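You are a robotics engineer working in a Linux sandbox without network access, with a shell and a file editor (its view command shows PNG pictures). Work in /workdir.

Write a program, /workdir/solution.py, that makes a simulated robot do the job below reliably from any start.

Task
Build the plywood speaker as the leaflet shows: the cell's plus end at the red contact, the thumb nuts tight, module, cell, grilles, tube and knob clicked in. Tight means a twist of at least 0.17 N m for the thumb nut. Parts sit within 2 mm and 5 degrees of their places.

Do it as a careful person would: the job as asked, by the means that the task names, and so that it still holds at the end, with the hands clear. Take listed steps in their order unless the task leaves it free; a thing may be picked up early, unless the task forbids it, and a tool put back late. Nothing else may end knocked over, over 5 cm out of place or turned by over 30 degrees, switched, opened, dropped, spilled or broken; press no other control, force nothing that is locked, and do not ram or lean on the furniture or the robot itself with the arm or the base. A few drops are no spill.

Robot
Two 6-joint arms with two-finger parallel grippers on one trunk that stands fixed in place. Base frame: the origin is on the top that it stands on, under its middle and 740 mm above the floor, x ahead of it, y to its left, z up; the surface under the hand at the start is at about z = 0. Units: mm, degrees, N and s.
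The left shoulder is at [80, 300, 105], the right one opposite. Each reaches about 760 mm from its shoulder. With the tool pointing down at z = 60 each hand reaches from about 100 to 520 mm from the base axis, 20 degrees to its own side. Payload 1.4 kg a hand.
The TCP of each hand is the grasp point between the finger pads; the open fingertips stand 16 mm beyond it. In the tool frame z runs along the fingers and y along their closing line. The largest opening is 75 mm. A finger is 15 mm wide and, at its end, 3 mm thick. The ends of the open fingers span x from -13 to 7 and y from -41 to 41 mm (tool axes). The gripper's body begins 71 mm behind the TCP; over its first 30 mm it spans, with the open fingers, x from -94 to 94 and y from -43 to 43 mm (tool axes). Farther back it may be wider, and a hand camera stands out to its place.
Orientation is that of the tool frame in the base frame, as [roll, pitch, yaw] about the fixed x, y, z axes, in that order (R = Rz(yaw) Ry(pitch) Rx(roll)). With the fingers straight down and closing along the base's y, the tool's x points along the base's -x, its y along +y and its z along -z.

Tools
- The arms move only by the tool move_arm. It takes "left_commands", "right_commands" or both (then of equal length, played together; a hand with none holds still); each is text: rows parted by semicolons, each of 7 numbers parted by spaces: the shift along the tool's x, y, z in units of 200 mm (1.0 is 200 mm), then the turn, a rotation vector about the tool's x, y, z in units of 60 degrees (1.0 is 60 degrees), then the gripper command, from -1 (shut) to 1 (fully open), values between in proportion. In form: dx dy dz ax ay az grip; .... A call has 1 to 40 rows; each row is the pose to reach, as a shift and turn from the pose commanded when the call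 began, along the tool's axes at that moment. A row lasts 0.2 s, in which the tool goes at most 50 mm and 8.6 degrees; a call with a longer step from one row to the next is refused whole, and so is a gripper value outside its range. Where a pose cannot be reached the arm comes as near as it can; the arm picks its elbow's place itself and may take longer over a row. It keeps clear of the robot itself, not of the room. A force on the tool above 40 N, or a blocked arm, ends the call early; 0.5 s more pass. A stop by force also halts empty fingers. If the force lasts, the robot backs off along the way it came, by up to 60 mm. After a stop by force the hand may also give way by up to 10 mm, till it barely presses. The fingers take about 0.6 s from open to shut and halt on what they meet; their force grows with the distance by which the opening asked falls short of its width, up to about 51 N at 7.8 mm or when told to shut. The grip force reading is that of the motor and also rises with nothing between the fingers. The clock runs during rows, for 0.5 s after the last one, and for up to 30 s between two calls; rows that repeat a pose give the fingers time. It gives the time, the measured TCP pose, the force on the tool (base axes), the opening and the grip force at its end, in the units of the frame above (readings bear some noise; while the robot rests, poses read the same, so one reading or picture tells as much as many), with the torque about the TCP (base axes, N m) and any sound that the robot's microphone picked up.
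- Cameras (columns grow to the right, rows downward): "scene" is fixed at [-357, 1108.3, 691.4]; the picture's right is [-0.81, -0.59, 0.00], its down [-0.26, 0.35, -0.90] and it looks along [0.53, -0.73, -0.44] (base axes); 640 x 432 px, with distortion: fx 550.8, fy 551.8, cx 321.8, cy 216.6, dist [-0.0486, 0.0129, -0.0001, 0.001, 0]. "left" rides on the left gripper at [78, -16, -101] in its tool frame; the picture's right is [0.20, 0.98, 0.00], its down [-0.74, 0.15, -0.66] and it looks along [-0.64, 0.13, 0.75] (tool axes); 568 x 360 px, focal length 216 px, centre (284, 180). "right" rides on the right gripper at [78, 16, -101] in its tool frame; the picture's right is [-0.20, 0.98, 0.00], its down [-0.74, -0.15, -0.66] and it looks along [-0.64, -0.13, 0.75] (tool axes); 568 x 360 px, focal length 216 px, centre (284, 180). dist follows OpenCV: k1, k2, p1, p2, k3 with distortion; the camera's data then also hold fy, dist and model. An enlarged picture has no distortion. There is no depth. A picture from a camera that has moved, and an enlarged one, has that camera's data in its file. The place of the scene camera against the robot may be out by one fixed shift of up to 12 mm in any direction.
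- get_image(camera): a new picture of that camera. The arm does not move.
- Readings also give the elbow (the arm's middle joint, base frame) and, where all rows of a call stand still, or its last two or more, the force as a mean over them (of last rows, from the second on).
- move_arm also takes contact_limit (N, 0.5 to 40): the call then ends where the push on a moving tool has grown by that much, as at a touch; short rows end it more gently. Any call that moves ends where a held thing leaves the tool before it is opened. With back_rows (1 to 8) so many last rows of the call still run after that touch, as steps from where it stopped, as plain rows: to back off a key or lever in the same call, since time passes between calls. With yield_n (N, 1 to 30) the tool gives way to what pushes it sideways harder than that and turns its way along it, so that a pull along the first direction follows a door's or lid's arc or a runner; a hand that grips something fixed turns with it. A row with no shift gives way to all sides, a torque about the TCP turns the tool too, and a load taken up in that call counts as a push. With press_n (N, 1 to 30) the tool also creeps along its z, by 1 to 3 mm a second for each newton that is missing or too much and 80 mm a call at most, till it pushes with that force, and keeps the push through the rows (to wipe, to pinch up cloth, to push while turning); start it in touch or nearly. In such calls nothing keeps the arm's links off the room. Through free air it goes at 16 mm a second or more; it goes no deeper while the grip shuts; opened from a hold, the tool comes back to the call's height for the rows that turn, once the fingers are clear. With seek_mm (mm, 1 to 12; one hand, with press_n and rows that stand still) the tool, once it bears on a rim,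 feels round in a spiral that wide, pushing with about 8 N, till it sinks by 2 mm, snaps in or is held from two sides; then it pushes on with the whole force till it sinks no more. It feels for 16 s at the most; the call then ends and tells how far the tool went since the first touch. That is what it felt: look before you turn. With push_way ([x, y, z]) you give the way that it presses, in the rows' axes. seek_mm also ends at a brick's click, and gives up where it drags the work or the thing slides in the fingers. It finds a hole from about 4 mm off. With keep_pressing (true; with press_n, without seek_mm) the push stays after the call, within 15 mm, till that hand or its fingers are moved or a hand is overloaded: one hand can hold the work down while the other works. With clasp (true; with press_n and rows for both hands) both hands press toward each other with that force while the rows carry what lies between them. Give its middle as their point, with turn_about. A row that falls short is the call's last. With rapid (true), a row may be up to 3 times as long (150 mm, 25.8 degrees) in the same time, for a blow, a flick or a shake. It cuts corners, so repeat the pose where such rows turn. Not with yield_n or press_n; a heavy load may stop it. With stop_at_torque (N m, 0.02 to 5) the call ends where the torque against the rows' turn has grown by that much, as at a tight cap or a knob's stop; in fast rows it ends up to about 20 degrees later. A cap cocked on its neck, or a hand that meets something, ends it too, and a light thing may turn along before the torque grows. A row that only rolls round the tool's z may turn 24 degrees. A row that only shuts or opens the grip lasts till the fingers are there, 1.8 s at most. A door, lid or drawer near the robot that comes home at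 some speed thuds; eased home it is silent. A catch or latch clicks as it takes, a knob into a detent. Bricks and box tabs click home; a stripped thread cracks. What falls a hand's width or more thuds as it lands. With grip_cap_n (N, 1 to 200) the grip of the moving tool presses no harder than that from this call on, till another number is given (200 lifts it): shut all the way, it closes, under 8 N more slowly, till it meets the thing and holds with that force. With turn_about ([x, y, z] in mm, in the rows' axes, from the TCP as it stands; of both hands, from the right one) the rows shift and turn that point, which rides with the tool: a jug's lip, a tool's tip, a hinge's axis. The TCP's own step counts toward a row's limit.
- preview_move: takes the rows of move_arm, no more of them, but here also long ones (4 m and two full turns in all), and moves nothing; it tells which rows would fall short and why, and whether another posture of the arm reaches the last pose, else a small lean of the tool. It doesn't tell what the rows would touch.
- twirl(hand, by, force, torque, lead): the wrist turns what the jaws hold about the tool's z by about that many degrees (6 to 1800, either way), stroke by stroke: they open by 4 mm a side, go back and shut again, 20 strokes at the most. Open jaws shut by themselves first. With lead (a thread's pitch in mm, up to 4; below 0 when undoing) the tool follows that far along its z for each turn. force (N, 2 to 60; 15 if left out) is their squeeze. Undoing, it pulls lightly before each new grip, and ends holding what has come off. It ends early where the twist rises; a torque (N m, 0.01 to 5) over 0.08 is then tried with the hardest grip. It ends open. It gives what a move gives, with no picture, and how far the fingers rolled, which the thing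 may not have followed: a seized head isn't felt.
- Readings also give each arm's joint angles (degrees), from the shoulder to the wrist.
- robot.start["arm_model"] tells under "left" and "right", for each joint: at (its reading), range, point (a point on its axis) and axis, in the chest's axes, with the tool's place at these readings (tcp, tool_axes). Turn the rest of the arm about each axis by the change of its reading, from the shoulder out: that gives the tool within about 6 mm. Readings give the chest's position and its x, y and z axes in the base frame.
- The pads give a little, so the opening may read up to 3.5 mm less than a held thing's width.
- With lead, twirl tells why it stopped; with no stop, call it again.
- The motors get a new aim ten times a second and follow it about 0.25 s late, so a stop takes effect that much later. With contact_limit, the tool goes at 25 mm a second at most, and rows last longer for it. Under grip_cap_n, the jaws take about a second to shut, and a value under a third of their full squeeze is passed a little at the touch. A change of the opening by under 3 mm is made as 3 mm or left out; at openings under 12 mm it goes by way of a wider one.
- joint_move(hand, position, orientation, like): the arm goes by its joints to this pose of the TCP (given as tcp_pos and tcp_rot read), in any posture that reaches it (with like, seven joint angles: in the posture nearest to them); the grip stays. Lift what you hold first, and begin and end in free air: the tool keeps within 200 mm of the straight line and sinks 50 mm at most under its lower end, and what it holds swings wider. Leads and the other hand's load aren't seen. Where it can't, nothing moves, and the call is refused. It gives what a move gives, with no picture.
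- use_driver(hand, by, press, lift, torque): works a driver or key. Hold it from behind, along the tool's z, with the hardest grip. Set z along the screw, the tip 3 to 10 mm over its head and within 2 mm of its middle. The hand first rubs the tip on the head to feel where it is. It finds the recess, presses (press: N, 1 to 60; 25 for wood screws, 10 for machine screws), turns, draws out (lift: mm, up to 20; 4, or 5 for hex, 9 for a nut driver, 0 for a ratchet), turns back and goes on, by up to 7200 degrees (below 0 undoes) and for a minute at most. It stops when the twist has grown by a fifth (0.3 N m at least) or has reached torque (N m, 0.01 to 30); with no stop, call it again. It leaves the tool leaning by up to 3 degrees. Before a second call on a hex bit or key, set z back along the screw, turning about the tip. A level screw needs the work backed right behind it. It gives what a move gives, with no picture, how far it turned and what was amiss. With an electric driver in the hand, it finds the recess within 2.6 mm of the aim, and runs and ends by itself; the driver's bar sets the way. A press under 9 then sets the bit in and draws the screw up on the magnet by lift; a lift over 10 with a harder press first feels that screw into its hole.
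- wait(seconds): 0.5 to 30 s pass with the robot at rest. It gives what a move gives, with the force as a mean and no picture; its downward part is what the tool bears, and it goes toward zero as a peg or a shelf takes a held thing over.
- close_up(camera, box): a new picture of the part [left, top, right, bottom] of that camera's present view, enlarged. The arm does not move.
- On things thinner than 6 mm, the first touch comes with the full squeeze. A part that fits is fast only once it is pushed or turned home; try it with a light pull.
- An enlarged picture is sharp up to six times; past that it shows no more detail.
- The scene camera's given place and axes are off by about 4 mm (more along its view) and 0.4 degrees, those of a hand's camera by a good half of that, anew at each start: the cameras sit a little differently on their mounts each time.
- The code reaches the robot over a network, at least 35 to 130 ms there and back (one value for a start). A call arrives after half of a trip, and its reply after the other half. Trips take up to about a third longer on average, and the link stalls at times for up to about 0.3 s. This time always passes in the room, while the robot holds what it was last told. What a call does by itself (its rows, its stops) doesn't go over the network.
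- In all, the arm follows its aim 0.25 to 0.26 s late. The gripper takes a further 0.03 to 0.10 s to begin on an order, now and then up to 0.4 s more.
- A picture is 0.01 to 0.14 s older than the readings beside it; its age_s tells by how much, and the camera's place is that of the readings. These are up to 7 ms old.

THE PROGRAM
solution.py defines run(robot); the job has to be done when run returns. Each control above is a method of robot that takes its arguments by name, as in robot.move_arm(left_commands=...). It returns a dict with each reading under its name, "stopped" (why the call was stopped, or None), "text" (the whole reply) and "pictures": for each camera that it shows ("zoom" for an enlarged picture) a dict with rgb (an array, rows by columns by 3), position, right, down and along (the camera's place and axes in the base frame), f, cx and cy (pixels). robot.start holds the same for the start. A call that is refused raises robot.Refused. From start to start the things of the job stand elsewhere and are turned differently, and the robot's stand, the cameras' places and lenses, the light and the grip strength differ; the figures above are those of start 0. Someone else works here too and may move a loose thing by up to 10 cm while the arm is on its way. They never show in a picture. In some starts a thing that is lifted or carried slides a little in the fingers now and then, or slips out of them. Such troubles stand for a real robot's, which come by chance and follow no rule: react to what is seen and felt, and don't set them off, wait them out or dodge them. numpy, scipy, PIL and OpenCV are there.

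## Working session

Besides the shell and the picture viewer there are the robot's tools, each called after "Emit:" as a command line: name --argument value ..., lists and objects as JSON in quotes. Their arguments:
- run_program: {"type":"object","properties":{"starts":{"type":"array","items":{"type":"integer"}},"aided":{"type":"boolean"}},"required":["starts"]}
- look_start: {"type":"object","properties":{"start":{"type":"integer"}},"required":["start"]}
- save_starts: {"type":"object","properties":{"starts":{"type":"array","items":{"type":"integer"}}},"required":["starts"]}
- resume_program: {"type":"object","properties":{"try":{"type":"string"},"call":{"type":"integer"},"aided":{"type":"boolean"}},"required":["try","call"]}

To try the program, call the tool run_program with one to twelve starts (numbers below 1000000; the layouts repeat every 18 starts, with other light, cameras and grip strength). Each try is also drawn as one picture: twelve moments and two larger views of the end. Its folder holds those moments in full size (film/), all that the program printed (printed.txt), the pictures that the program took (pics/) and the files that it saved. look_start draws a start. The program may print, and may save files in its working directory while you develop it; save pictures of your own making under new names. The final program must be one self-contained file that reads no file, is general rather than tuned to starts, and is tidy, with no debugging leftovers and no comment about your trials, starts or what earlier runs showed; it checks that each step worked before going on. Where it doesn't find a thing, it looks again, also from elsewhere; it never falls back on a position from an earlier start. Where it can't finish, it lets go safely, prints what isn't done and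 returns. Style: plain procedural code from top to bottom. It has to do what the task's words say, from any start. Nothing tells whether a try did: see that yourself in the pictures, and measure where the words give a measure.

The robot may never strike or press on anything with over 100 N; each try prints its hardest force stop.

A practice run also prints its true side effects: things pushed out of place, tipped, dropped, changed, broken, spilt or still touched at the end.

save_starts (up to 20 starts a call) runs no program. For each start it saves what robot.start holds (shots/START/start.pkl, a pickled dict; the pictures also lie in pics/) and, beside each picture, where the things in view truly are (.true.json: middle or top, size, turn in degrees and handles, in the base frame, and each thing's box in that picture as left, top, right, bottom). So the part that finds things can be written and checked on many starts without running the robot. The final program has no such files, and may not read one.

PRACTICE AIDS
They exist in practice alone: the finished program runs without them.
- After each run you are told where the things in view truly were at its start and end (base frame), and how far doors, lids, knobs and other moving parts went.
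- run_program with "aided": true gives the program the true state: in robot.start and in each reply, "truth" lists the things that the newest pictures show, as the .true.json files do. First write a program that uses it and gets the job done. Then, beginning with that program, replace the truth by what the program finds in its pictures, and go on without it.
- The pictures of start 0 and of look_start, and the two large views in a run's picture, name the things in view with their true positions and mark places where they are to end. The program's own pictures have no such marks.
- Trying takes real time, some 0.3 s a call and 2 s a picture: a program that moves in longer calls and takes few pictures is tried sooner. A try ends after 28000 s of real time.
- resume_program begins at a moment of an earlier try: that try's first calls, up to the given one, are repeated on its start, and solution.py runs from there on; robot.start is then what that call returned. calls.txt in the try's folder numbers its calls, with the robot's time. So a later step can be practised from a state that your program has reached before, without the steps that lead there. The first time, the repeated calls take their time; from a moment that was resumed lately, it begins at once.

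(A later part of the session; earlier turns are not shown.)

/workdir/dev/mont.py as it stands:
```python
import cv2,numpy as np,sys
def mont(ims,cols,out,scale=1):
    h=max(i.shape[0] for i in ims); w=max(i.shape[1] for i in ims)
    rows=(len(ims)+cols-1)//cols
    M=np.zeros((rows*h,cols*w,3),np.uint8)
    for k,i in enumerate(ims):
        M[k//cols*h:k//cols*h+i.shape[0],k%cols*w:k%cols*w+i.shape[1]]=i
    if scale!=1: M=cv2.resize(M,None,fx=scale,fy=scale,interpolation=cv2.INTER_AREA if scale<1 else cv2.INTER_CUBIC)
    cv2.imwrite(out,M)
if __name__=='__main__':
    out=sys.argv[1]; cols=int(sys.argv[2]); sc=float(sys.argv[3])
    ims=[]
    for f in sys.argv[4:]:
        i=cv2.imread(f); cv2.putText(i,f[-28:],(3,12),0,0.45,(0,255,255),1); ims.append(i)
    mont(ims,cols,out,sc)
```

```bash
cd /workdir && cat src/s35_filter.py src/s40_shapes.py src/s45_colours.py
```

```text
# ---------------------------------------------------------------- learning the arms' errors from landmarks

SLOTS = {"left": slice(0, 41), "right": slice(41, 82), "board": slice(82, 88), "cabinet": slice(88, 94),
         "panel": slice(94, 100)}
FIT_FLOOR = np.diag(np.square([0.15, 0.15, 0.15, 0.06, 0.06, 0.06]))


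def new_world(robot):
    """All that the program knows: the arms, the things found and one covariance for arms and landmarks."""
    w = SimpleNamespace(robot=robot, reading=robot.start, arms={}, things=[], marks={}, cov=np.eye(100),
                        surveyed=False, clicks=0)
    for hand in SIDE:
        T = read_pose(robot.start, hand)
        q = inverse(hand, T)
        w.arms[hand] = SimpleNamespace(hand=hand, q=q, aim=q, sure=False, play=np.zeros(6), grip=1.0, gap=75.0,
                                       held=None, balance=None, yaw_weight=0.5, errors=ERROR_MEAN.copy(), drag=DRAG.copy(),
                                       mount=inv(T) @ picture_pose(robot.start["pictures"][hand]))
        w.cov[SLOTS[hand], SLOTS[hand]] = np.diag(ERROR_SIGMA ** 2)
    return w


def take_reading(w, reading):
    """Note the joints; the part of an arm's error that no model explains changes as the arm moves."""
    w.reading = reading
    for hand, arm in w.arms.items():
        q = inverse(hand, read_pose(reading, hand))
        kept = math.exp(-np.maximum(np.abs(q - arm.q) - 0.1, 0).sum() / 25)
        arm.play = np.clip(arm.play + (q - arm.q) / BACKLASH, -1, 1)
        arm.q, arm.gap = q, reading[hand + "_finger_gap"]
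        stray = np.arange(100)[SLOTS[hand]][STRAY]
        arm.errors[STRAY] *= kept
        w.cov[stray] *= kept
        w.cov[:, stray] *= kept
        w.cov[stray, stray] += (1 - kept ** 2) * ERROR_SIGMA[STRAY] ** 2
    return reading


def loosen(w, name, sigmas, forget=False):
    """A landmark may have moved by so much; with forget, nothing else is known of it."""
    if forget:
        w.cov[SLOTS[name]] = 0
        w.cov[:, SLOTS[name]] = 0
    w.cov[SLOTS[name], SLOTS[name]] += np.diag(np.square(sigmas))


def expected(w, arm, name):
    """The pose in the camera's frame of a landmark or of the fingers, and its derivatives by the unknowns."""
    def seen(errors):
        if name == "fingers":
            return inv(camera_mount(arm, errors))
        return inv(true_camera(arm, errors)) @ w.marks[name].pose

    guess, H = seen(arm.errors), np.zeros((6, 100))
    back = inv(guess)
    moved = np.array([back @ seen(arm.errors + 0.01 * e) for e in np.eye(41)])
    H[:3, SLOTS[arm.hand]] = moved[:, :3, 3].T * 100
    H[3:, SLOTS[arm.hand]] = Rotation.from_matrix(moved[:, :3, :3]).as_rotvec(degrees=True).T * 100
    if name != "fingers":
        H[:, SLOTS[name]] = np.eye(6)
    return guess, H


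def fit_noise(found):
    return inv(found["info"] / 4 + 1e-6 * np.eye(6)) + FIT_FLOOR


def learn(w, arm, name, found):
    """One iterated Kalman step with a landmark's fit."""
    errors = {hand: other.errors for hand, other in w.arms.items()}
    poses = {key: thing.pose for key, thing in w.marks.items()}
    step = np.zeros(100)
    for _ in range(2):
        guess, H = expected(w, arm, name)
        gain = w.cov @ H.T @ inv(H @ w.cov @ H.T + fit_noise(found))
        step = gain @ (to_vector(inv(guess) @ found["T"]) + H @ step)
        for hand, other in w.arms.items():
            other.errors = errors[hand] + step[SLOTS[hand]]
        for key, thing in w.marks.items():
            thing.pose = poses[key] @ from_vector(step[SLOTS[key]])
    rest = np.eye(100) - gain @ H
    w.cov = rest @ w.cov @ rest.T + gain @ fit_noise(found) @ gain.T
# ---------------------------------------------------------------- the parts' shapes

def cabinet_shape(closed):
    """Origin in the middle of the rim; +x points to the red contact, +y to the cell's side."""
    s = new_shape()
    add_rectangle(s, -135, 135, -52, 52, 0, 3)
    add_rectangle(s, -135, 135, -52, 52, -52, 8)
    for a, b in CORNERS:
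        add_line(s, (135 * a, 52 * b, -52), (135 * a, 52 * b, 0), 4)
        add_round(s, 5 * closed, 2.45, 13, 2.45, 123 * a, 40 * b)
    if closed:
        add_box(s, (-135, 135), (-52, 52), (-52, 5), edges=False)
        add_round(s, 5, 3, 16.5, 3, 0, -24, 1)
        add_panel_face(s, 5)
        return s
    add_box(s, (-135, 135), (-52, 52), (-52, -45.8), edges=False)
    add_box(s, (-12.8, 12.8), (-16, -10), (-45.7, -22.3), edges=False)
    add_rectangle(s, -12.8, 12.8, -16, -10, -22.3, 2)
    for a in (-1, 1):
        add_box(s, (-135, 135), (46 * a, 52 * a), (-52, 0), edges=False)
        add_box(s, (129 * a, 135 * a), (-52, 52), (-52, 0), edges=False)
        for z, step in ((0, 3), (-45.7, 8)):
            add_line(s, (-116, 46 * a, z), (116, 46 * a, z), step)
            add_line(s, (129 * a, -33, z), (129 * a, 33, z), step)
        add_box(s, (34.4 * a, 36.5 * a), (12, 32), (-45.7, -26), edges=False)
        add_rectangle(s, 34.4 * a, 36.5 * a, 12, 32, -26, 2)
        for y in (12, 32):
            add_line(s, (35.4 * a, y, -45.7), (35.4 * a, y, -26), 3)
        add_circle(s, 19 * a, -34, -22, 3.5)
    for a, b in CORNERS:
        add_box(s, (117 * a, 129 * a), (34 * b, 46 * b), (-45.7, -0.2), edges=False)
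        for end in ((117 * a, 46 * b, -0.2), (129 * a, 34 * b, -0.2), (117 * a, 34 * b, -45.7)):
            add_line(s, (117 * a, 34 * b, -0.2), end, 3)
        add_box(s, (38 * a, 50 * a), (41.6 * b, 46 * b), (-45.7, -1.2), edges=False)
        for x0, x1 in ((37.5, 39.7), (48.3, 50.5)):
            add_rectangle(s, x0 * a, x1 * a, 41.4 * b, 46 * b, -1, 2)
    return s


def add_panel_face(s, z):
    for a in (-1, 1):
        add_line(s, (-131, 52 * a, z), (131, 52 * a, z))
        add_line(s, (135 * a, -48, z), (135 * a, 48, z))
        add_circle(s, 84 * a, 0, z, 22.4)
    add_circle(s, 0, 22, z, 11.3)
    add_circle(s, 0, -24, z, 4.1, 1.5)


def panel_shape():
    s = new_shape()
    add_box(s, (-135, 135), (-52, 52), (-5, 0), edges=False)
    add_panel_face(s, 0)
    add_rectangle(s, -135, 135, -52, 52, -5, 5)
    for a, b in CORNERS:
        add_circle(s, 123 * a, 40 * b, 0, 2.75, 1.2)
    return s


def turned_shape(outline, circles, step):
    """A round part from its outline and its circles, both as (z, radius), with the origin in its top."""
    s = new_shape()
    for upper, lower in zip(outline, outline[1:]):
        if upper[0] != lower[0]:
            add_round(s, *lower, *upper, step=step)
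    for z, radius in circles:
        add_circle(s, 0, 0, z, radius, step)
    return s


def module_shape():
    """Origin in the top of the circuit board, under the shaft."""
    s = new_shape()
    add_box(s, (-24, 24), (-16, 16), (-1.6, 0), edges=False)
    for a in (-1, 1):
        add_line(s, (-22, 16 * a, 0), (22, 16 * a, 0), 1)
        add_line(s, (24 * a, -14, 0), (24 * a, 14, 0), 1)
        add_circle(s, 19 * a, -10, 0, 1.9, 0.8)
    add_box(s, (-6.4, 6.4), (-6.4, 6.4), (0, 12), step=1.5)
    add_round(s, 12, 3, 37, 3, step=1.5)
    add_box(s, (-21.7, -10.7), (4.4, 14.3), (0, 8.8), step=2)
    for x, y, radius, z in ((13.8, 8.9, 3.3, 12.1), (19, 0, 2.7, 8.5)):
        add_round(s, 0, radius, z, radius, x, y)
        add_circle(s, x, y, z, radius, 1.2)
    return s


def partition_shape():
    s = new_shape()
    add_box(s, (-2, 2), (-45.5, 45.5), (-46, 0), step=2)
    return s


def board_shape():
    """The project board with its fixed holders; origin in the middle of the mat, x away from the robot."""
    s = new_shape()
    add_box(s, (-160, 160), (-360, 360), (-11, -1), edges=False)
    add_rectangle(s, -157, 157, -357, 357, 0, 5)
    add_rectangle(s, -160, 160, -360, 360, -1, 5)
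    for y in (200, 260):
        add_box(s, (-50.5, 50.5), (y - 7, y + 7), (0, 8), step=4)
    for y in (200, 285):
        add_round(s, 0, 21, 8, 21, 108, y, 3)
        add_circle(s, 108, y, 8, 21, 3)
        add_circle(s, 108, y, 8, 17, 3)
    for y in (275, 315):
        add_box(s, (-121, -99), (y - 2, y + 2), (0, 11), edges=False)
    for x, y in ((-115, -200), (-115, -255), (-60, -200), (-60, -255)):
        add_round(s, 0, 2.2, 5, 1.5, x, y, outline=False)
    add_box(s, (-6, 26), (-221, -189), (0, 8), step=4)
    return s


def fingers_shape(gap):
    """The fingers, and the rail that they run on, in the tool's frame."""
    s = new_shape()
    for side in (-1, 1):
        inner, outer, back = (np.array(line) * [1, side, 1] + [0, side * gap / 2, 0] for line in FINGER_LINES)
        for line in (inner, outer, back):
            add_line(s, line[0], line[1], 1.5)
            add_line(s, line[1], line[2], 2)
        add_line(s, inner[0], outer[0], 0.6)
        add_line(s, inner[0], back[0], 1.5)
        add_solid(s, [line[k] for line in (inner, outer, back) for k in (0, 1)])
        add_solid(s, [line[k] for line in (inner, outer, back) for k in (1, 2)] + [back[2] + [-49, 0, -23]])
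    add_box(s, (-98, 14), (-62, 62), (-90, -48), edges=False)
    return s


CORNERS = ((-1, -1), (-1, 1), (1, -1), (1, 1))
FINGER_LINES = (((7, 0, 16), (7, 0.27, 0), (7.7, 3.16, -50)),
                ((7, 2.87, 16), (7, 7.66, -11.1), (7.7, 20.8, -44)),
                ((-4.5, 0, 16), (-22.9, 0.27, -6), (-49, 3.16, -27)))
SHAPES = {
    "board": board_shape(),
    "cabinet": cabinet_shape(False),
    "speaker": cabinet_shape(True),
    "panel": panel_shape(),
    "module": module_shape(),
    "partition": partition_shape(),
    "cell": turned_shape([(32.5, 9), (-32.5, 9)], [(32.5, 9), (-32.5, 9)], 1.0),
    "nut": turned_shape([(0, 10.8), (-10, 10.8), (-10, 6), (-15, 6)], [(0, 10.8), (0, 2.75), (-10, 10.8)], 1.0),
    "driver": turned_shape([(0, 26), (-6, 26), (-6, 21), (-22, 16), (-34, 16)],
                           [(0, 26), (-6, 26), (0, 22.3), (0, 18.5), (-34, 16)], 2.0),
    "grille": turned_shape([(0, 29.5), (-10, 29.5)],
                           [(0, 29.5), (0, 29.45), (-10, 29.5), (0, 26.6), (0, 22.4), (0, 15.2), (0, 9.6)], 2.0),
    "tube": turned_shape([(0, 15), (-7, 15), (-7, 11.2), (-30, 11.2)], [(0, 15), (-7, 15), (0, 9.5)], 1.0),
    "knob": turned_shape([(0, 9.5), (-1.5, 11), (-16.5, 11)], [(0, 9.5), (-1.5, 11), (-16.5, 11)], 1.0),
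}
# ---------------------------------------------------------------- the parts' colours and ways of lying

def paint(kind, colour, points, normals=(0, 0, 1)):
    points = np.array(points, float)
    SHAPES[kind]["patches"].append((colour, points, np.broadcast_to(normals, points.shape)))


def paint_ring(kind, colour, z, radius, count, slope=90):
    """A ring of colour whose faces look up by slope."""
    ways = np.array([rz(a)[:, 0] for a in np.arange(count) * 360 / count])
    normals = ways * math.cos(math.radians(slope)) + [0, 0, math.sin(math.radians(slope))]
    paint(kind, colour, ways * radius + [0, 0, z], normals)


def frame_points(half_x, half_y, z, step):
    along_x = [(x, side * half_y, z) for x in np.linspace(-half_x, half_x, int(2 * half_x / step) + 1) for side in (-1, 1)]
    return along_x + [(side * half_x, y, z) for y in np.linspace(-half_y, half_y, int(2 * half_y / step) + 1) for side in (-1, 1)]


def paint_parts():
    paint("board", "mat", frame_points(146, 346, 0, 30))
    paint("board", "not mat", frame_points(174, 374, -11, 30))
    paint("cabinet", "wood", frame_points(131, 48, 0, 16) + [(x, y, -20) for x in (-100, -70, 70, 100) for y in (-20, 20)])
    for z, facing in ((0, -1), (-61, 1)):
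        beside = np.array(frame_points(147, 64, z, 24))
        paint("cabinet", "not wood", beside, np.trunc(beside / [147, 64, 99]) * facing + [0, 0, 0.25])
    paint("speaker", "teal", frame_points(112, 46, 5, 16))
    paint("panel", "teal", frame_points(130, 47, 0, 18) + [(x, y, 0) for x in (-50, -25, 25, 50) for y in (-25, 0, 25)])
    paint("panel", "not teal", frame_points(145, 62, 0, 28) + [(x, y, 0) for x in (-90, -78, 78, 90) for y in (-6, 6)])
    for side in (-1, 1):
        paint("partition", "wood", [(2 * side, y, z) for y in (-41, -20, 0, 20, 41) for z in (-5, -19, -33)], (side, 0, 0))
    paint("partition", "wood", [(0, y, 0) for y in (-42, -20, 0, 20, 42)])
    paint("module", "blue", [(-21, -4, 0), (-13, -13, 0), (-12, -2, 0), (0, -13, 0), (12, -13, 0), (12, -6, 0),
                             (22, -14, 0), (-22, -14, 0), (22, 13, 0), (0, 14, 0), (-6, 13, 0), (6, 13, 0)])
    paint("module", "green", [(4.6 * a, 4.6 * b, 12) for a, b in CORNERS] * 2)
    paint("module", "dark", [(-16.2 + 3 * a, 9.3 + 3 * b, 8) for a, b in CORNERS])
    for z in (-29, -18, -7, 4, 13):
        paint_ring("cell", "purple", z, 8, 8, 0)
    for z in (21, 25, 29):
        paint_ring("cell", "not purple", z, 8, 8, 0)
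    paint_ring("nut", "gold", 0, 7.5, 10)
    paint_ring("nut", "gold", -5, 10, 10, 0)
    paint_ring("nut", "gold", -10, 8.5, 10, -90)
    paint_ring("driver", "dark", 0, 23.5, 12)
    paint_ring("driver", "gold", -2, 12.5, 12)
    paint_ring("driver", "dark", -3, 25.5, 12, 0)
    paint_ring("driver", "dark", -12, 19, 12, -20)
    paint_ring("driver", "dark", -6, 23.5, 12, -90)
    paint_ring("grille", "dark", 0, 27.5, 16)
    paint_ring("grille", "dark", 0, 2, 3)
    paint_ring("grille", "dark", -5, 29, 16, 0)
    paint_ring("grille", "dark", -10, 28, 16, -90)
    paint_ring("tube", "red", 0, 12.5, 12)
    paint_ring("tube", "red", -3.5, 14.5, 10, 0)
    paint_ring("tube", "red", -16, 11, 10, 0)
    paint_ring("knob", "white", 0, 6.5, 8)
    paint_ring("knob", "white", 0, 2, 3)


paint_parts()

# For each kind: how many there are, the turn about its z after which it looks the same (0: any), and the
# ways in which it rests, as a tilt about its y axis and the height of its origin over the ground.
KINDS = {
    "board": (1, 360, [(0, 11)]),
    "panel": (1, 360, [(0, 15)]),
    "cabinet": (1, 360, [(0, 61)]),
    "partition": (2, 180, [(0, 46)]),
    "driver": (2, 0, [(0, 34), (69, 26)]),
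    "module": (1, 360, [(0, 10)]),
    "cell": (1, 0, [(90, 10)]),
    "grille": (2, 0, [(0, 10), (19, 8)]),
    "tube": (1, 0, [(0, 30)]),
    "nut": (4, 0, [(0, 15)]),
    "knob": (1, 0, [(0, 16.5)]),
}


def white_balance(pic):
    """Channel gains that put neutral half way between the bluish mat and the beige table."""
    logs = np.log(cv2.GaussianBlur(pic["rgb"].astype(np.float32), (0, 0), 2)[:200].reshape(-1, 3) + 4)
    tints = logs - logs.mean(1, keepdims=True)
    plain = (np.abs(tints).max(1) < 0.2) & (logs.mean(1) > np.percentile(logs.mean(1), 45))
    tints = tints[plain][np.argsort(tints[plain, 2] - tints[plain, 0])]
    share = len(tints) // 5
    return np.exp(-(np.median(tints[:share], axis=0) + np.median(tints[-share:], axis=0)) / 2)


def colour_map(pic, colour):
    """How well each pixel matches the colour, from 0 to 1."""
    if colour.startswith("not "):
        return 1 - colour_map(pic, colour[4:])
    if "colours" not in pic:
        raw = cv2.GaussianBlur(pic["rgb"].astype(np.float32), (0, 0), 1.2)
        rgb = raw * pic["balance"].astype(np.float32) + 3
        hue, strength, value = cv2.split(cv2.cvtColor(rgb, cv2.COLOR_RGB2HSV))
        light = rgb.mean(2)
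        level = np.percentile(light, 80)
        plain = (strength < 0.3) & (light > 0.5 * level)
        reach = pic["f"] / 14
        around = cv2.blur(light * plain, (int(3 * reach),) * 2) / (cv2.blur(plain.astype(np.float32), (int(3 * reach),) * 2) + 1e-3)

        def ramp(x, start, end):
            return np.clip((x - start) / (end - start), 0, 1)

        def hues(low, high, least):
            return ramp(np.abs(wrap(hue - (low + high) / 2)), (high - low) / 2 + 8, (high - low) / 2) * ramp(strength, least - 0.1, least)

        glare = 0.7 * ramp(raw.max(2), 235, 250)
        pic["colours"] = {
            "teal": hues(162, 195, 0.35), "wood": hues(20, 42, 0.33), "red": hues(-12, 10, 0.5),
            "purple": hues(255, 295, 0.3), "green": hues(100, 165, 0.25),
            "gold": np.maximum(hues(35, 62, 0.58), glare),
            "blue": np.maximum(hues(205, 245, 0.35), glare),
            "dark": ramp(value / level, 0.6, 0.45) * ramp(strength, 0.5, 0.4),
            "white": ramp(light / (around + 1.0), 1.08, 1.2) * ramp(strength, 0.3, 0.2), "plain": plain,
            "mat": ramp(np.log(rgb[..., 2] / rgb[..., 0]), -0.03, 0.03) * ramp(strength, 0.35, 0.25),
        }
    return pic["colours"][colour]
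```

```bash
cd /workdir && cat src/s50_move.py src/s60_see.py src/s65_survey.py
```

```text
# ---------------------------------------------------------------- room for the hand

PULSE_GAIN = np.array([0.42, 0.6, 0.65, 0.48, 0.38, 0.52])
PULSE_SCATTER = np.array([0.06, 0.1, 0.12, 0.11, 0.05, 0.1])


class Trouble(Exception):
    """A step did not go as planned."""


def surroundings_shape():
    """The table, the arms' feet and the camera pole."""
    s = new_shape()
    add_box(s, (-400, 1000), (-1000, 1000), (-200, 0), edges=False)
    add_round(s, 0, 55, 500, 45)
    for hand in SIDE:
        add_round(s, 0, 52, 150, 52, *shoulder(hand)[:2])
    return s


def beside_board_shape():
    """Space kept free round the board, for the leaflet that leans behind it."""
    s = new_shape()
    add_solid(s, [(x, y, z) for x, z in ((192, -11), (360, 250), (400, -11)) for y in (-230, 200)])
    return s


def unseen_shape():
    s = new_shape()
    add_box(s, (100, 700), (-700, 700), (0, 100), edges=False)
    return s


SURROUNDINGS, BESIDE_BOARD, UNSEEN = surroundings_shape(), beside_board_shape(), unseen_shape()


def obstacles(w, without=()):
    """The convex solids that stand about, as bounds and planes in the base frame."""
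    placed = [(SURROUNDINGS, np.eye(4))]
    placed += [(BESIDE_BOARD, w.marks["board"].pose)] if w.surveyed else [(UNSEEN, np.eye(4))]
    placed += [(SHAPES[thing.kind], pose_of(w, thing)) for thing in w.things
               if thing.frame not in SIDE and not any(thing is other for other in without)]
    solids = []
    for shape, T in placed:
        for planes, corners in zip(shape["solids"], shape["corners"]):
            corners = apply(T, corners)
            solids.append((corners.min(0), corners.max(0), planes @ inv(T)))
    return solids


def hand_points(gap):
    """Points all over the gripper and its camera, in the tool's frame."""
    points = []
    for z in (16, 13, 10, 6, 2, -3, -8, -14, -20, -27, -35, -44):
        back = np.interp(-z, [-16, 6, 27, 45], [-4.5, -22.9, -49, -66])
        thick = np.interp(-z, [-16, 11.1, 44], [2.9, 7.7, 20.8])
        for part in np.linspace(0, 1, int((7 - back) / 7) + 2):
            outside = thick + part * (min(thick, 5) - thick)
            points += [(7 + part * (back - 7), side * (gap / 2 + y), z) for side in (-1, 1) for y in (0, outside)]
    points += [(x, y, -52) for x in np.linspace(-98, 14, 9) for y in np.linspace(-62, 62, 9)]
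    points += [(x, y, z) for x in (-92, 14) for y in (-62, 0, 62) for z in (-75, -100)]
    points += [(x, y, z) for x in (-76, -12) for y in (-25, 25) for z in (-130, -170, -200)]
    points += [(x, y, z) for x in (45, 80, 106) for y in (-30, 0, 30) for z in (-94, -125)]
    return np.array(points, float)


def clearances(solids, poses, points, cap=25.0):
    """For each tool pose, how far the points stay from the solids, less an allowance for their lever."""
    placed = (points @ poses[:, :3, :3].transpose(0, 2, 1) + poses[:, None, :3, 3]).reshape(-1, 3)
    gaps = np.full(len(placed), cap + 10)
    low, high = placed.min(0) - cap, placed.max(0) + cap
    for first, last, planes in solids:
        if (first < high).all() and (last > low).all():
            near = np.flatnonzero(placed[:, 2] < last[2] + cap)
            near = near[((placed[near, :2] > first[:2] - cap) & (placed[near, :2] < last[:2] + cap)).all(1)]
            gaps[near] = np.minimum(gaps[near], (placed[near] @ planes[:, :3].T + planes[:, 3]).max(1, initial=-99))
    allowance = 0.04 * np.maximum(norm(points, axis=1) - 25, 0)
    return np.minimum((gaps.reshape(len(poses), -1) - allowance).min(1), cap)


def carried_points(arm):
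    points = hand_points(arm.gap)
    if arm.held is None:
        return points
    shape = SHAPES[arm.held.kind]
    return np.vstack([points, apply(arm.held.pose, np.vstack([shape["points"][::3]] + shape["corners"]))])


# ---------------------------------------------------------------- moving

def send(w, hand, aims, **options):
    """Play joint aims as rows of move_arm. Returns the reason of a stop, or None."""
    arm, steps = w.arms[hand], []
    for before, aim in zip([arm.aim] + aims, aims):
        move = to_vector(inv(forward(hand, before)) @ forward(hand, aim))
        n = int(max(norm(move[:3]) / 46, norm(move[3:]) / 8.2)) + 1
        steps += [np.clip(before + (aim - before) * (k + 1) / n, LOWEST + 0.3, HIGHEST - 0.3) for k in range(n)]
    while steps:
        rows, start = [], inv(forward(hand, arm.aim))
        while steps and len(rows) < 40 and (not rows or norm(rows[-1][3:6]) < 2.7):
            arm.aim = steps.pop(0)
            rows.append(np.r_[to_vector(start @ forward(hand, arm.aim)) / np.repeat([200, 60], 3), arm.grip])
        text = "; ".join(" ".join(f"{value:.6f}" for value in row) for row in rows)
        reading = take_reading(w, w.robot.move_arm(**{hand + "_commands": text}, **options))
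        w.clicks += "click" in reading["text"]
        if reading["stopped"]:
            arm.aim, arm.sure = arm.q, False
            return reading["stopped"]
    return None


def at_rest(arm, q):
    """The aim at which the joints have no urge to leave q."""
    return q + (arm.drag[0] - arm.drag[1]) / 2


def resync(w, hand):
    """After a stop the commanded pose is not known: command it anew, in free air."""
    arm = w.arms[hand]
    arm.aim = at_rest(arm, arm.q)
    T = forward(hand, arm.aim)
    angles = Rotation.from_matrix(T[:3, :3]).as_euler("xyz", degrees=True)
    take_reading(w, w.robot.joint_move(hand=hand, position=T[:3, 3].tolist(), orientation=angles.tolist(),
                                       like=np.insert(arm.q, 2, 0).tolist()))
    arm.sure = True


def glide(w, hand, way, pace=36.0):
    """Go softly through these joint angles, leading each joint by its friction."""
    arm, aims, trend = w.arms[hand], [], np.zeros(6)
    first, play = arm.q, arm.play
    for a, b in zip([first] + way, way):
        length = norm(np.diff([forward(hand, a + (b - a) * part)[:3, 3] for part in (0, 0.5, 1)], axis=0), axis=1).sum()
        turn = max(np.abs(b - a).max(), norm(to_vector(inv(forward(hand, a)) @ forward(hand, b))[3:]))
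        n = int(max(length / pace, turn / 7)) + 3
        speeds = np.minimum(np.minimum(np.arange(n) + 0.6, n - 0.7 - np.arange(n)), 1.8)
        for step, part in zip(speeds / speeds.sum(), np.cumsum(speeds) / speeds.sum()):
            trend = np.clip(trend + (b - a) * step / 0.3, -1, 1)
            aims.append(at_rest(arm, a + (b - a) * part) + trend * arm.drag.mean(0))
    stopped = send(w, hand, aims + [aims[-1], aims[-1], at_rest(arm, way[-1])])
    if stopped:
        raise Trouble(stopped)
    short = way[-1] - arm.q
    for a, b in zip([first + short] + way, way):
        play = np.clip(play + (b - a) / BACKLASH, -1, 1)
    arm.play = play
    for j in np.flatnonzero((np.abs(b - a) > 1) & arm.sure):
        arm.drag[int(trend[j] < 0), j] += 0.3 * np.clip(short[j] * trend[j], -0.6, 0.6)


def straight(w, hand, T, pace=25.0):
    """Move the tool along a straight line to its true pose T."""
    arm = w.arms[hand]
    goal = joints_for(arm, T)
    if room(goal) < 0.5:
        raise Trouble("out of reach")
    glide(w, hand, [goal], pace)


def raised(arm, q, height):
    """Joint angles with the tool so much higher: straight up while that can be, then by the shoulder."""
    lifts = np.linspace(0, height, 12)
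    ways = inverse(arm.hand, np.array([shift(z=z) for z in lifts]) @ forward(arm.hand, q))
    k = int(np.cumprod(room(ways[1:]) > min(2, room(q))).sum())
    reach = norm(forward(arm.hand, ways[k])[:2, 3] - shoulder(arm.hand)[:2]) - 20
    return ways[k] - [0, math.degrees((height - lifts[k]) / max(reach, 150)), 0, 0, 0, 0]


def rise(w, hand, height, pace=25.0):
    arm = w.arms[hand]
    glide(w, hand, [raised(arm, arm.q, height)], pace)
    if not arm.sure:
        resync(w, hand)


def travel(w, hand, goal):
    """Go to these joint angles, up and over whatever stands between."""
    arm, solids = w.arms[hand], obstacles(w)
    points = carried_points(arm)
    if not arm.sure:
        resync(w, hand)
    levels = [true_tool(arm, q)[2, 3] for q in (arm.q, goal)]
    choices = []
    for level in np.arange(min(levels), max(levels) + 150, 14):
        a, b = (raised(arm, q, level - z) if level > z + 3 else q for q, z in zip((arm.q, goal), levels))
        parts = np.linspace(0, 1, int(np.abs(b - a).max() / 2.5) + 3)
        gaps = clearances(solids, np.array([true_tool(arm, a + (b - a) * part) for part in parts]), points)
        needed = min(16, 2 + 0.25 * norm(true_tool(arm, a)[:2, 3] - true_tool(arm, b)[:2, 3]) + 0.2 * abs(a[5] - b[5]))
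        choices.append((gaps.min() - needed, a, b))
        if gaps.min() >= needed:
            break
    _, a, b = max(choices, key=lambda choice: choice[0])
    way = [q for q, skip in ((a, a is arm.q), (b, b is goal), (goal, False)) if not skip]
    glide(w, hand, way, 38 if arm.held is None else 30)


def settle(w, hand, T, tolerance):
    """Bring the tool to its true pose T by short pulses on the joints that do most good."""
    arm = w.arms[hand]
    J = jacobian(hand, arm.q) * np.array([1, 1, 0.6, 0.8, 0.8, arm.yaw_weight])[:, None] / tolerance
    for _ in range(10):
        miss = J @ (joints_for(arm, T) - arm.q)
        if norm(miss) < 1:
            return True
        choices = []
        for used in itertools.product((False, True), repeat=6):
            want = np.linalg.solve((J * used).T @ (J * used) + 0.05 * np.eye(6), (J * used).T @ miss)
            choices.append((norm(miss - J @ want) ** 2 + 0.5 * norm(J * used * PULSE_SCATTER) ** 2, want))
        want = min(choices[1:], key=lambda choice: choice[0])[1]
        way, before = np.sign(want), arm.q
        want = want - arm.errors[PLAY] * (way - arm.play) * np.abs(way)
        if np.abs(want).max() > 1.5:
            straight(w, hand, T)
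            continue
        kick = 1.5 * way * np.where(way > 0, *arm.drag) + want / PULSE_GAIN
        stopped = send(w, hand, [np.where(way, before + kick, at_rest(arm, before)), at_rest(arm, before + want)])
        if stopped:
            raise Trouble(stopped)
        for j in np.flatnonzero(way):
            short = (want[j] - arm.q[j] + before[j]) * way[j] / PULSE_GAIN[j] / 1.5
            arm.drag[int(way[j] < 0), j] += 0.5 * np.clip(short, -0.4, 0.4)
        arm.drag = np.clip(arm.drag, -1, 3)
    return False


def open_to(w, hand, gap, **options):
    """Set the fingers' opening, the arm holding still."""
    arm = w.arms[hand]
    arm.grip = float(np.clip(gap / 37.5 - 1, -1, 1))
    return send(w, hand, [arm.aim] * 2, **options)
# ---------------------------------------------------------------- seeing

def new_thing(kind):
    return SimpleNamespace(kind=kind, frame="base", pose=np.eye(4), merit=0.0, done=False)


def frame_pose(w, frame):
    if frame in SIDE:
        return true_tool(w.arms[frame])
    return np.eye(4) if frame == "base" else w.marks[frame].pose


def pose_of(w, thing):
    """A thing's pose in the base frame; it is kept in the frame of the board, cabinet or hand that has it."""
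    return frame_pose(w, thing.frame) @ thing.pose


def set_pose(w, thing, T, frame):
    thing.frame, thing.pose = frame, inv(frame_pose(w, frame)) @ T


def take_picture(w, hand, box=None):
    """A picture, or a close-up, with where its camera truly was and what the fingers hid."""
    arm = w.arms[hand]
    if box is None:
        pic = w.robot.get_image(camera=hand)["pictures"][hand]
    else:
        pic = w.robot.close_up(camera=hand, box=[float(v) for v in box])["pictures"]["zoom"]
    return dict(pic, hand=hand, balance=arm.balance, camera=true_camera(arm),
                fingers=(fingers_shape(arm.gap), inv(camera_mount(arm)), 0.8))


def zoom_on(w, hand, points, margin=8.0, most=4.5):
    """A close-up of these points of the base frame, or None if they are not in view."""
    seen = apply(inv(true_camera(w.arms[hand])), points)
    uv = seen[:, :2] / np.maximum(seen[:, 2:], 1) * 216 + [284, 180]
    pad = margin * 216 / max(np.median(seen[:, 2]), 40)
    low, high = np.clip(uv.min(0) - pad, 0, [568, 360]), np.clip(uv.max(0) + pad, 0, [568, 360])
    if (high - low).min() < 2 * pad:
        return None
    size = np.array([568, 360]) * max(((high - low) / [568, 360]).max(), 1 / most)
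    corner = np.clip((low + high - size) / 2, 0, [568, 360] - size)
    return take_picture(w, hand, np.r_[corner, corner + size])


def bounds(shape):
    corners = np.vstack(shape["corners"])
    middle = (corners.min(0) + corners.max(0)) / 2
    return middle, norm(corners - middle, axis=1).max()


def blockers(w, pic, shape, T, thing=None):
    """The fingers and the other things that may hide a shape at pose T in the camera's frame."""
    to_camera, found = inv(pic["camera"]), [pic["fingers"]]
    middle, radius = bounds(shape)
    target = apply(T, middle)
    for other in w.things:
        U = to_camera @ pose_of(w, other)
        centre, size = bounds(SHAPES[other.kind])
        centre = apply(U, centre)
        cone = sum(math.degrees(math.asin(min(1, r / norm(c)))) for r, c in ((radius, target), (size, centre)))
        if other is not thing and angle_between(centre, target) < cone:
            found.append((SHAPES[other.kind], U, -0.6 if other.kind in ("board", "speaker") else 0.3))
    return found


def colour_share(pic, shape, T, hiders):
    """How well the picture has the shape's colours where they should show."""
    eye, matches = inv(T)[:3, 3], []
    for colour, points, normals in shape["patches"]:
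        uv = np.round(project(pic, apply(T, points))).astype(int)
        keep = (uv >= 0).all(1) & (uv < pic["rgb"].shape[1::-1]).all(1)
        keep &= ((eye - points) * normals).sum(1) > 0.25 * norm(eye - points, axis=1)
        keep &= ~hidden(shape["solids"], eye, points + 2.5 * normals, -0.5)
        for other, U, margin in hiders:
            keep &= ~hidden(other["solids"], inv(U)[:3, 3], apply(inv(U) @ T, points), margin)
        matches += list(colour_map(pic, colour)[uv[keep, 1], uv[keep, 0]])
    return float(np.mean(matches)) if matches else 0.5


def fit_thing(w, pic, thing, T, spread):
    """Fit a thing near pose T of the base frame; the result also holds the pose found there."""
    camera, shape = pic["camera"], SHAPES[thing.kind]
    guess = inv(camera) @ T
    hiders = blockers(w, pic, shape, guess, thing)
    found = fit(pic, shape, guess, spread, hiders)
    found["pose"] = camera @ found["T"]
    found["colour"] = colour_share(pic, shape, found["T"], hiders)
    return found


def spread_for(T, sigmas):
    """A covariance in the frame of pose T from sigmas along and about the base axes."""
    R = np.kron(np.eye(2), T[:3, :3])
    return R.T @ np.diag(np.square(sigmas)) @ R


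def calibrate_fingers(w, hand):
    """See where the open fingers stand in the hand's camera."""
    arm = w.arms[hand]
    pic = take_picture(w, hand, (160, 90, 408, 247))
    guess, H = expected(w, arm, "fingers")
    found = fit(pic, fingers_shape(arm.gap), guess, H @ w.cov @ H.T + 4 * FIT_FLOOR)
    if found["share"] > 0.35:
        learn(w, arm, "fingers", found)


def track(w, pic, name):
    """Fit a landmark where it is expected and learn from that. None: too little of it is in view."""
    arm, thing = w.arms[pic["hand"]], w.marks[name]
    guess, H = expected(w, arm, name)
    shape, pic["camera"] = SHAPES[thing.kind], true_camera(arm)
    if len(visible_edges(pic, shape, guess, blockers(w, pic, shape, guess, thing))[0]) < 40:
        return None
    doubt = H @ w.cov @ H.T
    found = fit_thing(w, pic, thing, thing.pose, 2 * doubt + np.diag(np.square([0.7, 0.7, 0.7, 0.3, 0.3, 0.3])))
    off = to_vector(inv(guess) @ found["T"])
    surprise = off @ inv(doubt + fit_noise(found)) @ off
    good = found["share"] > (0.3 if name == "board" else 0.42) and found["count"] > 25 and surprise < 60
    if good:
        learn(w, arm, name, found)
        pic["camera"] = true_camera(arm)
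    return good


def ground_height(w, xy):
    """The height of the mat or the table at these places."""
    if "board" not in w.marks:
        return np.zeros(len(xy))
    board = w.marks["board"].pose
    on_board = np.abs((xy - board[:2, 3]) @ board[:2, :2]) < [160, 360]
    return np.where(on_board.all(1), board[2, 3], 0.0)


def covered(w, pic, kinds):
    """A mask of what the gripper and the known things of these kinds cover in the picture."""
    mask = np.zeros(pic["rgb"].shape[:2], np.uint8)
    placed = [pic["fingers"][:2]]
    placed += [(SHAPES[t.kind], inv(pic["camera"]) @ pose_of(w, t)) for t in w.things if t.kind in kinds]
    for shape, T in placed:
        for corners in shape["corners"]:
            seen = apply(T, corners)
            if seen[:, 2].max() > 20:
                outline = np.clip(project(pic, seen), -20000, 20000).astype(np.int32)
                cv2.fillConvexPoly(mask, cv2.convexHull(outline), 1)
    return cv2.dilate(mask, np.ones((5, 5), np.uint8))


def look_up(pic, image, seen):
    """The image's values at points of the camera's frame; -1 outside the picture."""
    uv = project(pic, seen).astype(np.float32)
    flat = np.round(uv).astype(np.int32)
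    inside = (flat >= 0).all(-1) & (flat < image.shape[::-1]).all(-1)
    return np.where(inside, image[flat[..., 1] * inside, flat[..., 0] * inside], -1)


def colour_votes(pic, shape, maps, R, places):
    """For the shape turned by R at each place: its patches' summed match, and how many show and should."""
    origins = apply(inv(pic["camera"]), places).astype(np.float32)
    R = (pic["camera"][:3, :3].T @ R).astype(np.float32)
    votes = np.zeros((3, len(places)))
    for colour, points, normals in shape["patches"]:
        values = look_up(pic, maps[colour], origins[:, None] + points.astype(np.float32) @ R.T)
        facing = origins @ (normals @ R.T).T < -0.25 * norm(origins, axis=1, keepdims=True)
        votes += [(facing * values.clip(0, 1)).sum(1), (facing & (values >= 0)).sum(1), facing.sum(1)]
    return votes


def masked_maps(pic, shape, unseen):
    return {colour: np.where(unseen, -1, colour_map(pic, colour)) for colour, _, _ in shape["patches"]}


def ground_grid(w, area, step):
    places = np.mgrid[area[0]:area[1]:step, area[2]:area[3]:step].reshape(2, -1).T
    return np.c_[places, ground_height(w, places)]


def scan_large(w, pics, kind):
    """The pose at which these pictures together best show the board's, cabinet's or panel's colours."""
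    shape, height = SHAPES[kind], KINDS[kind][2][0][1]
    places = ground_grid(w, (200, 440, -200, 240) if kind == "board" else (100, 520, -240, 280), 10)
    places[:, 2] = 11 * (kind != "board") + height
    maps = [masked_maps(pic, shape, covered(w, pic, []) | (~colour_map(pic, "plain") & (kind == "board"))) for pic in pics]
    best = (-1.0, None)
    for yaws in (np.arange(-3, 4, 3) if kind == "board" else np.arange(0, 180, 12), np.arange(-9, 10, 3)):
        if best[1] is not None:
            places, yaws = best[1][:3, 3] + np.mgrid[-16:17:4, -16:17:4, :1].reshape(3, -1).T, yaws + heading(best[1][:, 0])
        for yaw in yaws:
            match, shown, full = sum(colour_votes(pic, shape, m, rz(yaw), places) for pic, m in zip(pics, maps))
            scores = (match - 0.62 * shown) / np.sqrt(shown + 0.05 * full + 1)
            if scores.max() > best[0]:
                best = (scores.max(), pose(rz(yaw), places[scores.argmax()]))
    return best[1]


def scan_small(w, pic, kind, rests):
    """Poses on the mat or table at which the picture has this kind's colours, the best first."""
    shape, main = SHAPES[kind], SHAPES[kind]["patches"][0][0]
    middle, radius = bounds(shape)
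    maps = masked_maps(pic, shape, covered(w, pic, [k for k in SHAPES if k != "board"]))
    near_main = cv2.blur(maps[main].clip(0, 1).astype(np.float32), (int(pic["f"] / 20) | 1,) * 2)
    grid = ground_grid(w, (60, 620, -560, 600), 3 if radius < 25 else 4)
    grid = grid[apply(inv(w.marks["board"].pose), grid)[:, 0] < 225]
    ways = np.array([rz(a)[:, 0] for a in range(0, 360, 30)])
    results = []
    for tilt, height in rests:
        places = grid + [0, 0, height]
        centres = apply(inv(pic["camera"]), places + [0, 0, (ry(tilt) @ middle)[2]])
        places = places[look_up(pic, near_main, centres) > 0.15]
        turn = 360 if tilt % 180 else KINDS[kind][1]
        for yaw in np.arange(0, max(turn, 1), 15 if turn < 360 or tilt != 19 else 45) if len(places) else ():
            R = rz(yaw) @ ry(tilt)
            match, shown, full = colour_votes(pic, shape, maps, R, places)
            scores = match / np.maximum(shown, 0.8 * np.maximum(full, 1))
            top = np.flatnonzero(scores > 0.6)
            outline = apply(inv(pic["camera"]), places[top, None] + np.vstack(shape["corners"])[::2] @ R.T)
            outmost = np.argmax(outline / outline[..., 2:] @ ways.T, axis=1)
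            halo = np.take_along_axis(outline, outmost[..., None], axis=1) + 4 * ways
            scores = scores[top] - 0.6 * look_up(pic, maps[main], halo).clip(0, 1).mean(1)
            results += [(scores[k], pose(R, places[top[k]])) for k in np.argsort(-scores)[:40] if scores[k] > 0.55]
    best = []
    for score, T in sorted(results, key=lambda result: -result[0]):
        rivals = [U for _, U in best if norm(U[:2, 3] - T[:2, 3]) < radius]
        if len(best) < 8 and len(rivals) < 2 and all(norm(to_vector(inv(U) @ T)[3:]) > 17 for U in rivals):
            best.append((score, T))
    return best
# ---------------------------------------------------------------- finding the things

LANDMARKS = ("board", "panel", "cabinet")
SMALL_KINDS = [kind for kind in KINDS if kind not in LANDMARKS]
TILES = ((0, 0, 300, 190), (268, 0, 568, 190))
TURN_ROUND = pose(rz(180))


def add_landmark(w, name, T):
    w.marks[name] = new_thing(name)
    w.marks[name].pose = T
    w.things.append(w.marks[name])
    loosen(w, name, {"board": [18, 18, 0.3, 0.02, 0.02, 2], "panel": [15, 15, 4, 0.3, 0.3, 5],
                     "cabinet": [15, 15, 3, 2, 2, 5]}[name], forget=True)


def turned_round(w, pics, name):
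    """Evidence that a landmark stands the other way round than is thought."""
    thing, evidence = w.marks[name], 0.0
    shape = SHAPES[thing.kind]
    for pic in pics:
        guess = inv(pic["camera"]) @ thing.pose
        hiders = blockers(w, pic, shape, guess, thing)
        for sign, T in ((-1, guess), (1, guess @ TURN_ROUND)):
            found = refine(pic, shape, T, T, np.diag([2, 2, 2, 20, 20, 20.0]), hiders, (1.5, 1.0))
            evidence += sign * found["count"] * (1 - 0.45 / max(found["share"], 0.01))
    return evidence


def turn_round(w, name):
    w.marks[name].pose = w.marks[name].pose @ TURN_ROUND
    signs = np.ones(100)
    signs[SLOTS[name]] = [-1, -1, 1, -1, -1, 1]
    w.cov = w.cov * np.outer(signs, signs)


def merit_of(found):
    return found["share"] * found["colour"]


def overlaps(w, thing, T):
    """Whether a thing at pose T would have its middle inside a known thing."""
    middle = apply(T, bounds(SHAPES[thing.kind])[0])
    others = [t for t in w.things if t is not thing and t.kind != "board"]
    return any((planes[:, :3] @ apply(inv(pose_of(w, t)), middle) + planes[:, 3]).max() < 3
               for t in others for planes in SHAPES[t.kind]["solids"])


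def find_in(w, pic, kind, rests):
    """Things of this kind that the picture shows and that are not yet known."""
    new = []
    for score, T in scan_small(w, pic, kind, rests):
        thing = new_thing(kind)
        found = fit_thing(w, pic, thing, T, spread_for(T, [4, 4, 2, 2.5, 2.5, 8]))
        thing.merit = merit_of(found) * min(1.0, found["count"] / 40) ** 0.5
        set_pose(w, thing, found["pose"], "board")
        thing.note = (score, found["share"], found["colour"], found["count"])
        new.append(thing)
    return sorted(new, key=lambda thing: -thing.merit)


def study_views(w, views):
    """Find the board, panel and cabinet in these views, learn the arms' errors from them, then find the rest."""
    now = w.reading
    for name in LANDMARKS:
        add_landmark(w, name, scan_large(w, [view.pics[0] for view in views], name))
    doubts = {"panel": 0.0, "cabinet": 0.0}
    for view in views:
        take_reading(w, view.reading)
        w.arms[view.hand].play = view.play
        for name in LANDMARKS[::-1]:
            view.ok = getattr(view, "ok", []) + [track(w, view.pics[0], name)]
        for tile in view.pics[1:]:
            tile["camera"] = view.pics[0]["camera"]
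        for name in doubts:
            doubts[name] += turned_round(w, view.pics[1:], name)
        view.board = w.marks["board"].pose
    for name in doubts:
        if doubts[name] > 0:
            turn_round(w, name)
    w.doubts = doubts
    take_reading(w, now)
    for view in views:
        for pic in view.pics:
            pic["camera"] = w.marks["board"].pose @ inv(view.board) @ pic["camera"]
```

```bash
cd /workdir && cat dev/lib.py dev/t_survey.py dev/truth.py solution.py; ls runs; ls start0/pics
```

```text
# loads all src/s*.py into this namespace + dev helpers
import glob,pickle,json,time
for _f in sorted(glob.glob('/workdir/src/s*.py')): exec(compile(open(_f).read(),_f,'exec'))
np.set_printoptions(precision=2,suppress=True,linewidth=170)
cv2.setNumThreads(1)
def camT(p): return pose(Rotation.from_matrix(np.array([p['right'],p['down'],p['along']]).T).as_matrix(),p['position'])
def draw(pic,items,sc=1,box=None,gamma=0.7):
    im=(255*(pic['rgb'][...,::-1]/255.)**gamma).astype(np.uint8); x0=y0=0
    if box: x0,y0,x1,y1=box; im=im[y0:y1,x0:x1]
    im=cv2.resize(im,None,fx=sc,fy=sc,interpolation=cv2.INTER_CUBIC if sc>=1 else cv2.INTER_AREA)
    for k,it in enumerate(items):
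        pts,_=visible_edges(pic,it[0],it[1],it[2] if len(it)>2 else ())
        for u,v in (project(pic,apply(it[1],pts))-[x0,y0]+0.5)*sc-0.5:
            cv2.circle(im,(int(round(u*16)),int(round(v*16))),14,[(0,255,0),(255,0,255),(0,255,255),(0,0,255)][k%4],-1,cv2.LINE_AA,4)
    return im
def small(p,n=3):
    q={k:v for k,v in p.items() if k not in('tones','distances')}
    q.update(rgb=cv2.resize(p['rgb'],None,fx=1/n,fy=1/n,interpolation=cv2.INTER_AREA),f=p['f']/n,cx=p['cx']/n,cy=p['cy']/n); return q
from mont import mont
from lib import *
from truth import truth
import sys
def load(k): return pickle.load(open(glob.glob(f'/workdir/runs/01[01]_start{k}/survey.pkl')[0],'rb'))
def world(k):
    st,log=load(k); w=new_world(SimpleNamespace(start=st)); views=[]
    for h in SIDE:
        E=[e for e in log if e['hand']==h]; arm=w.arms[h]; arm.balance=white_balance(E[2]['pics'][0])
        take_reading(w,E[1]['reading']); w.robot.close_up=lambda **kw:dict(pictures=dict(zoom=E[1]['pics'][3])); calibrate_fingers(w,h)
        for e in [E[2],E[3],E[1],E[4],E[0]]:
            take_reading(w,e['reading']); arm.play=e['play']
            pics=[dict(p,balance=arm.balance,camera=true_camera(arm),fingers=(fingers_shape(arm.gap),inv(camera_mount(arm)),0.8)) for p in e['pics'][:3]]
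            views.append(SimpleNamespace(hand=h,reading=e['reading'],play=e['play'],pics=pics))
    return w,views
if __name__=='__main__':
  for k in map(int,sys.argv[1:]):
    t=time.time(); w,views=world(k); T={t['kind']:t for t in truth(k)}
    study_views(w,views); s=f'{k} {time.time()-t:.0f}s '
    for n,z in zip(LANDMARKS,(11,26,72)):
        U=w.marks[n].pose; s+=' %s(%.1f,%.1f,%.1f,%.1f,t%.1f)'%(n[:3],*(U[:2,3]-T[n]['centre'][:2]),U[2,3]-z,wrap(heading(U[:3,0])-T[n]['yaw']-90*(n=='board')),angle_between(U[:3,2],[0,0,1]))
    print(s,{a:int(b) for a,b in w.doubts.items()},' '.join(''.join('-' if o is None else 'Y' if o else 'n' for o in v.ok) for v in views))
    for v in views:
        for p in v.pics:
            for x in('tones','distances','colours'): p.pop(x,0)
    w.robot=None; pickle.dump((w,views),open(f'/tmp/w{k}.pkl','wb'))
import json,numpy as np
NAME={'speaker cabinet':'cabinet','speaker front panel':'panel','partition':'partition','loudspeaker driver':'driver','amplifier module':'module','rechargeable cell':'cell','thumb nut':'nut','grille':'grille','round knob':'knob','bass tube':'tube','project board':'board'}
def truth(k):
    out=[]
    for c in('scene','left','right'):
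        for t in json.load(open(f'/workdir/shots/{k%18}/pics/000_{c}.true.json'))['things']:
            if t['name'] in NAME and not any(o['kind']==NAME[t['name']] and np.abs(np.subtract(o['centre'],t['centre'])).max()<3 for o in out): out.append(dict(t,kind=NAME[t['name']]))
    if not any(o['kind']=='board' for o in out):
        p=[o for o in out if o['kind']=='panel'][0]; out.append(dict(p,kind='board',centre=[p['centre'][0]-70,p['centre'][1],12]))
    return out
if __name__=='__main__':
    for k in range(18):
        T=truth(k); print(k,len(T),[(t['kind'],t['centre'],t['yaw'],t['tilt']) for t in T if t['tilt']>0])
import sys; sys.path.insert(0,'/workdir/dev')
from lib import *
def look(w,hand,box=None):
    r=w.robot.get_image(camera=hand) if box is None else w.robot.close_up(camera=hand,box=[float(v) for v in box])
    p=r['pictures'][hand if box is None else 'zoom']; return dict(p,hand=hand)
def run(robot):
    w=new_world(robot); log=[]
    for h in SIDE:
        s=SIDE[h]; arm=w.arms[h]
        for k,v in enumerate([None,(200,310,166,0,0),(215,150,166,-25,0),(300,90,150,-55,8),(390,330,150,25,8) if s>0 else (380,200,150,0,8)]):
            if v:
                T=tool((v[0],v[1]*s,v[2]),v[3]*s,v[4]); q=joints_for(arm,T)
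                travel(w,h,q); e=q-arm.q
            pics=[look(w,h),look(w,h,(0,0,300,190)),look(w,h,(268,0,568,190))]
            if k==1: pics.append(look(w,h,(170,100,398,245)))
            log.append(dict(hand=h,k=k,pics=pics,reading={a:b for a,b in w.reading.items() if a!='pictures'},play=arm.play.copy()))
    pickle.dump((robot.start,log),open('survey.pkl','wb')); print(w.reading['t'])
002_start1
003_start10
004_start10
005_start1
006_start1
006_start19
007_start0
008_start13
009_start0
009_start1
010_start0
011_start1
011_start12
011_start13
011_start16
011_start17
011_start2
011_start3
011_start5
011_start6
011_start7
000_left.json
000_left.png
000_right.json
000_right.png
000_scene.json
000_scene.png
```

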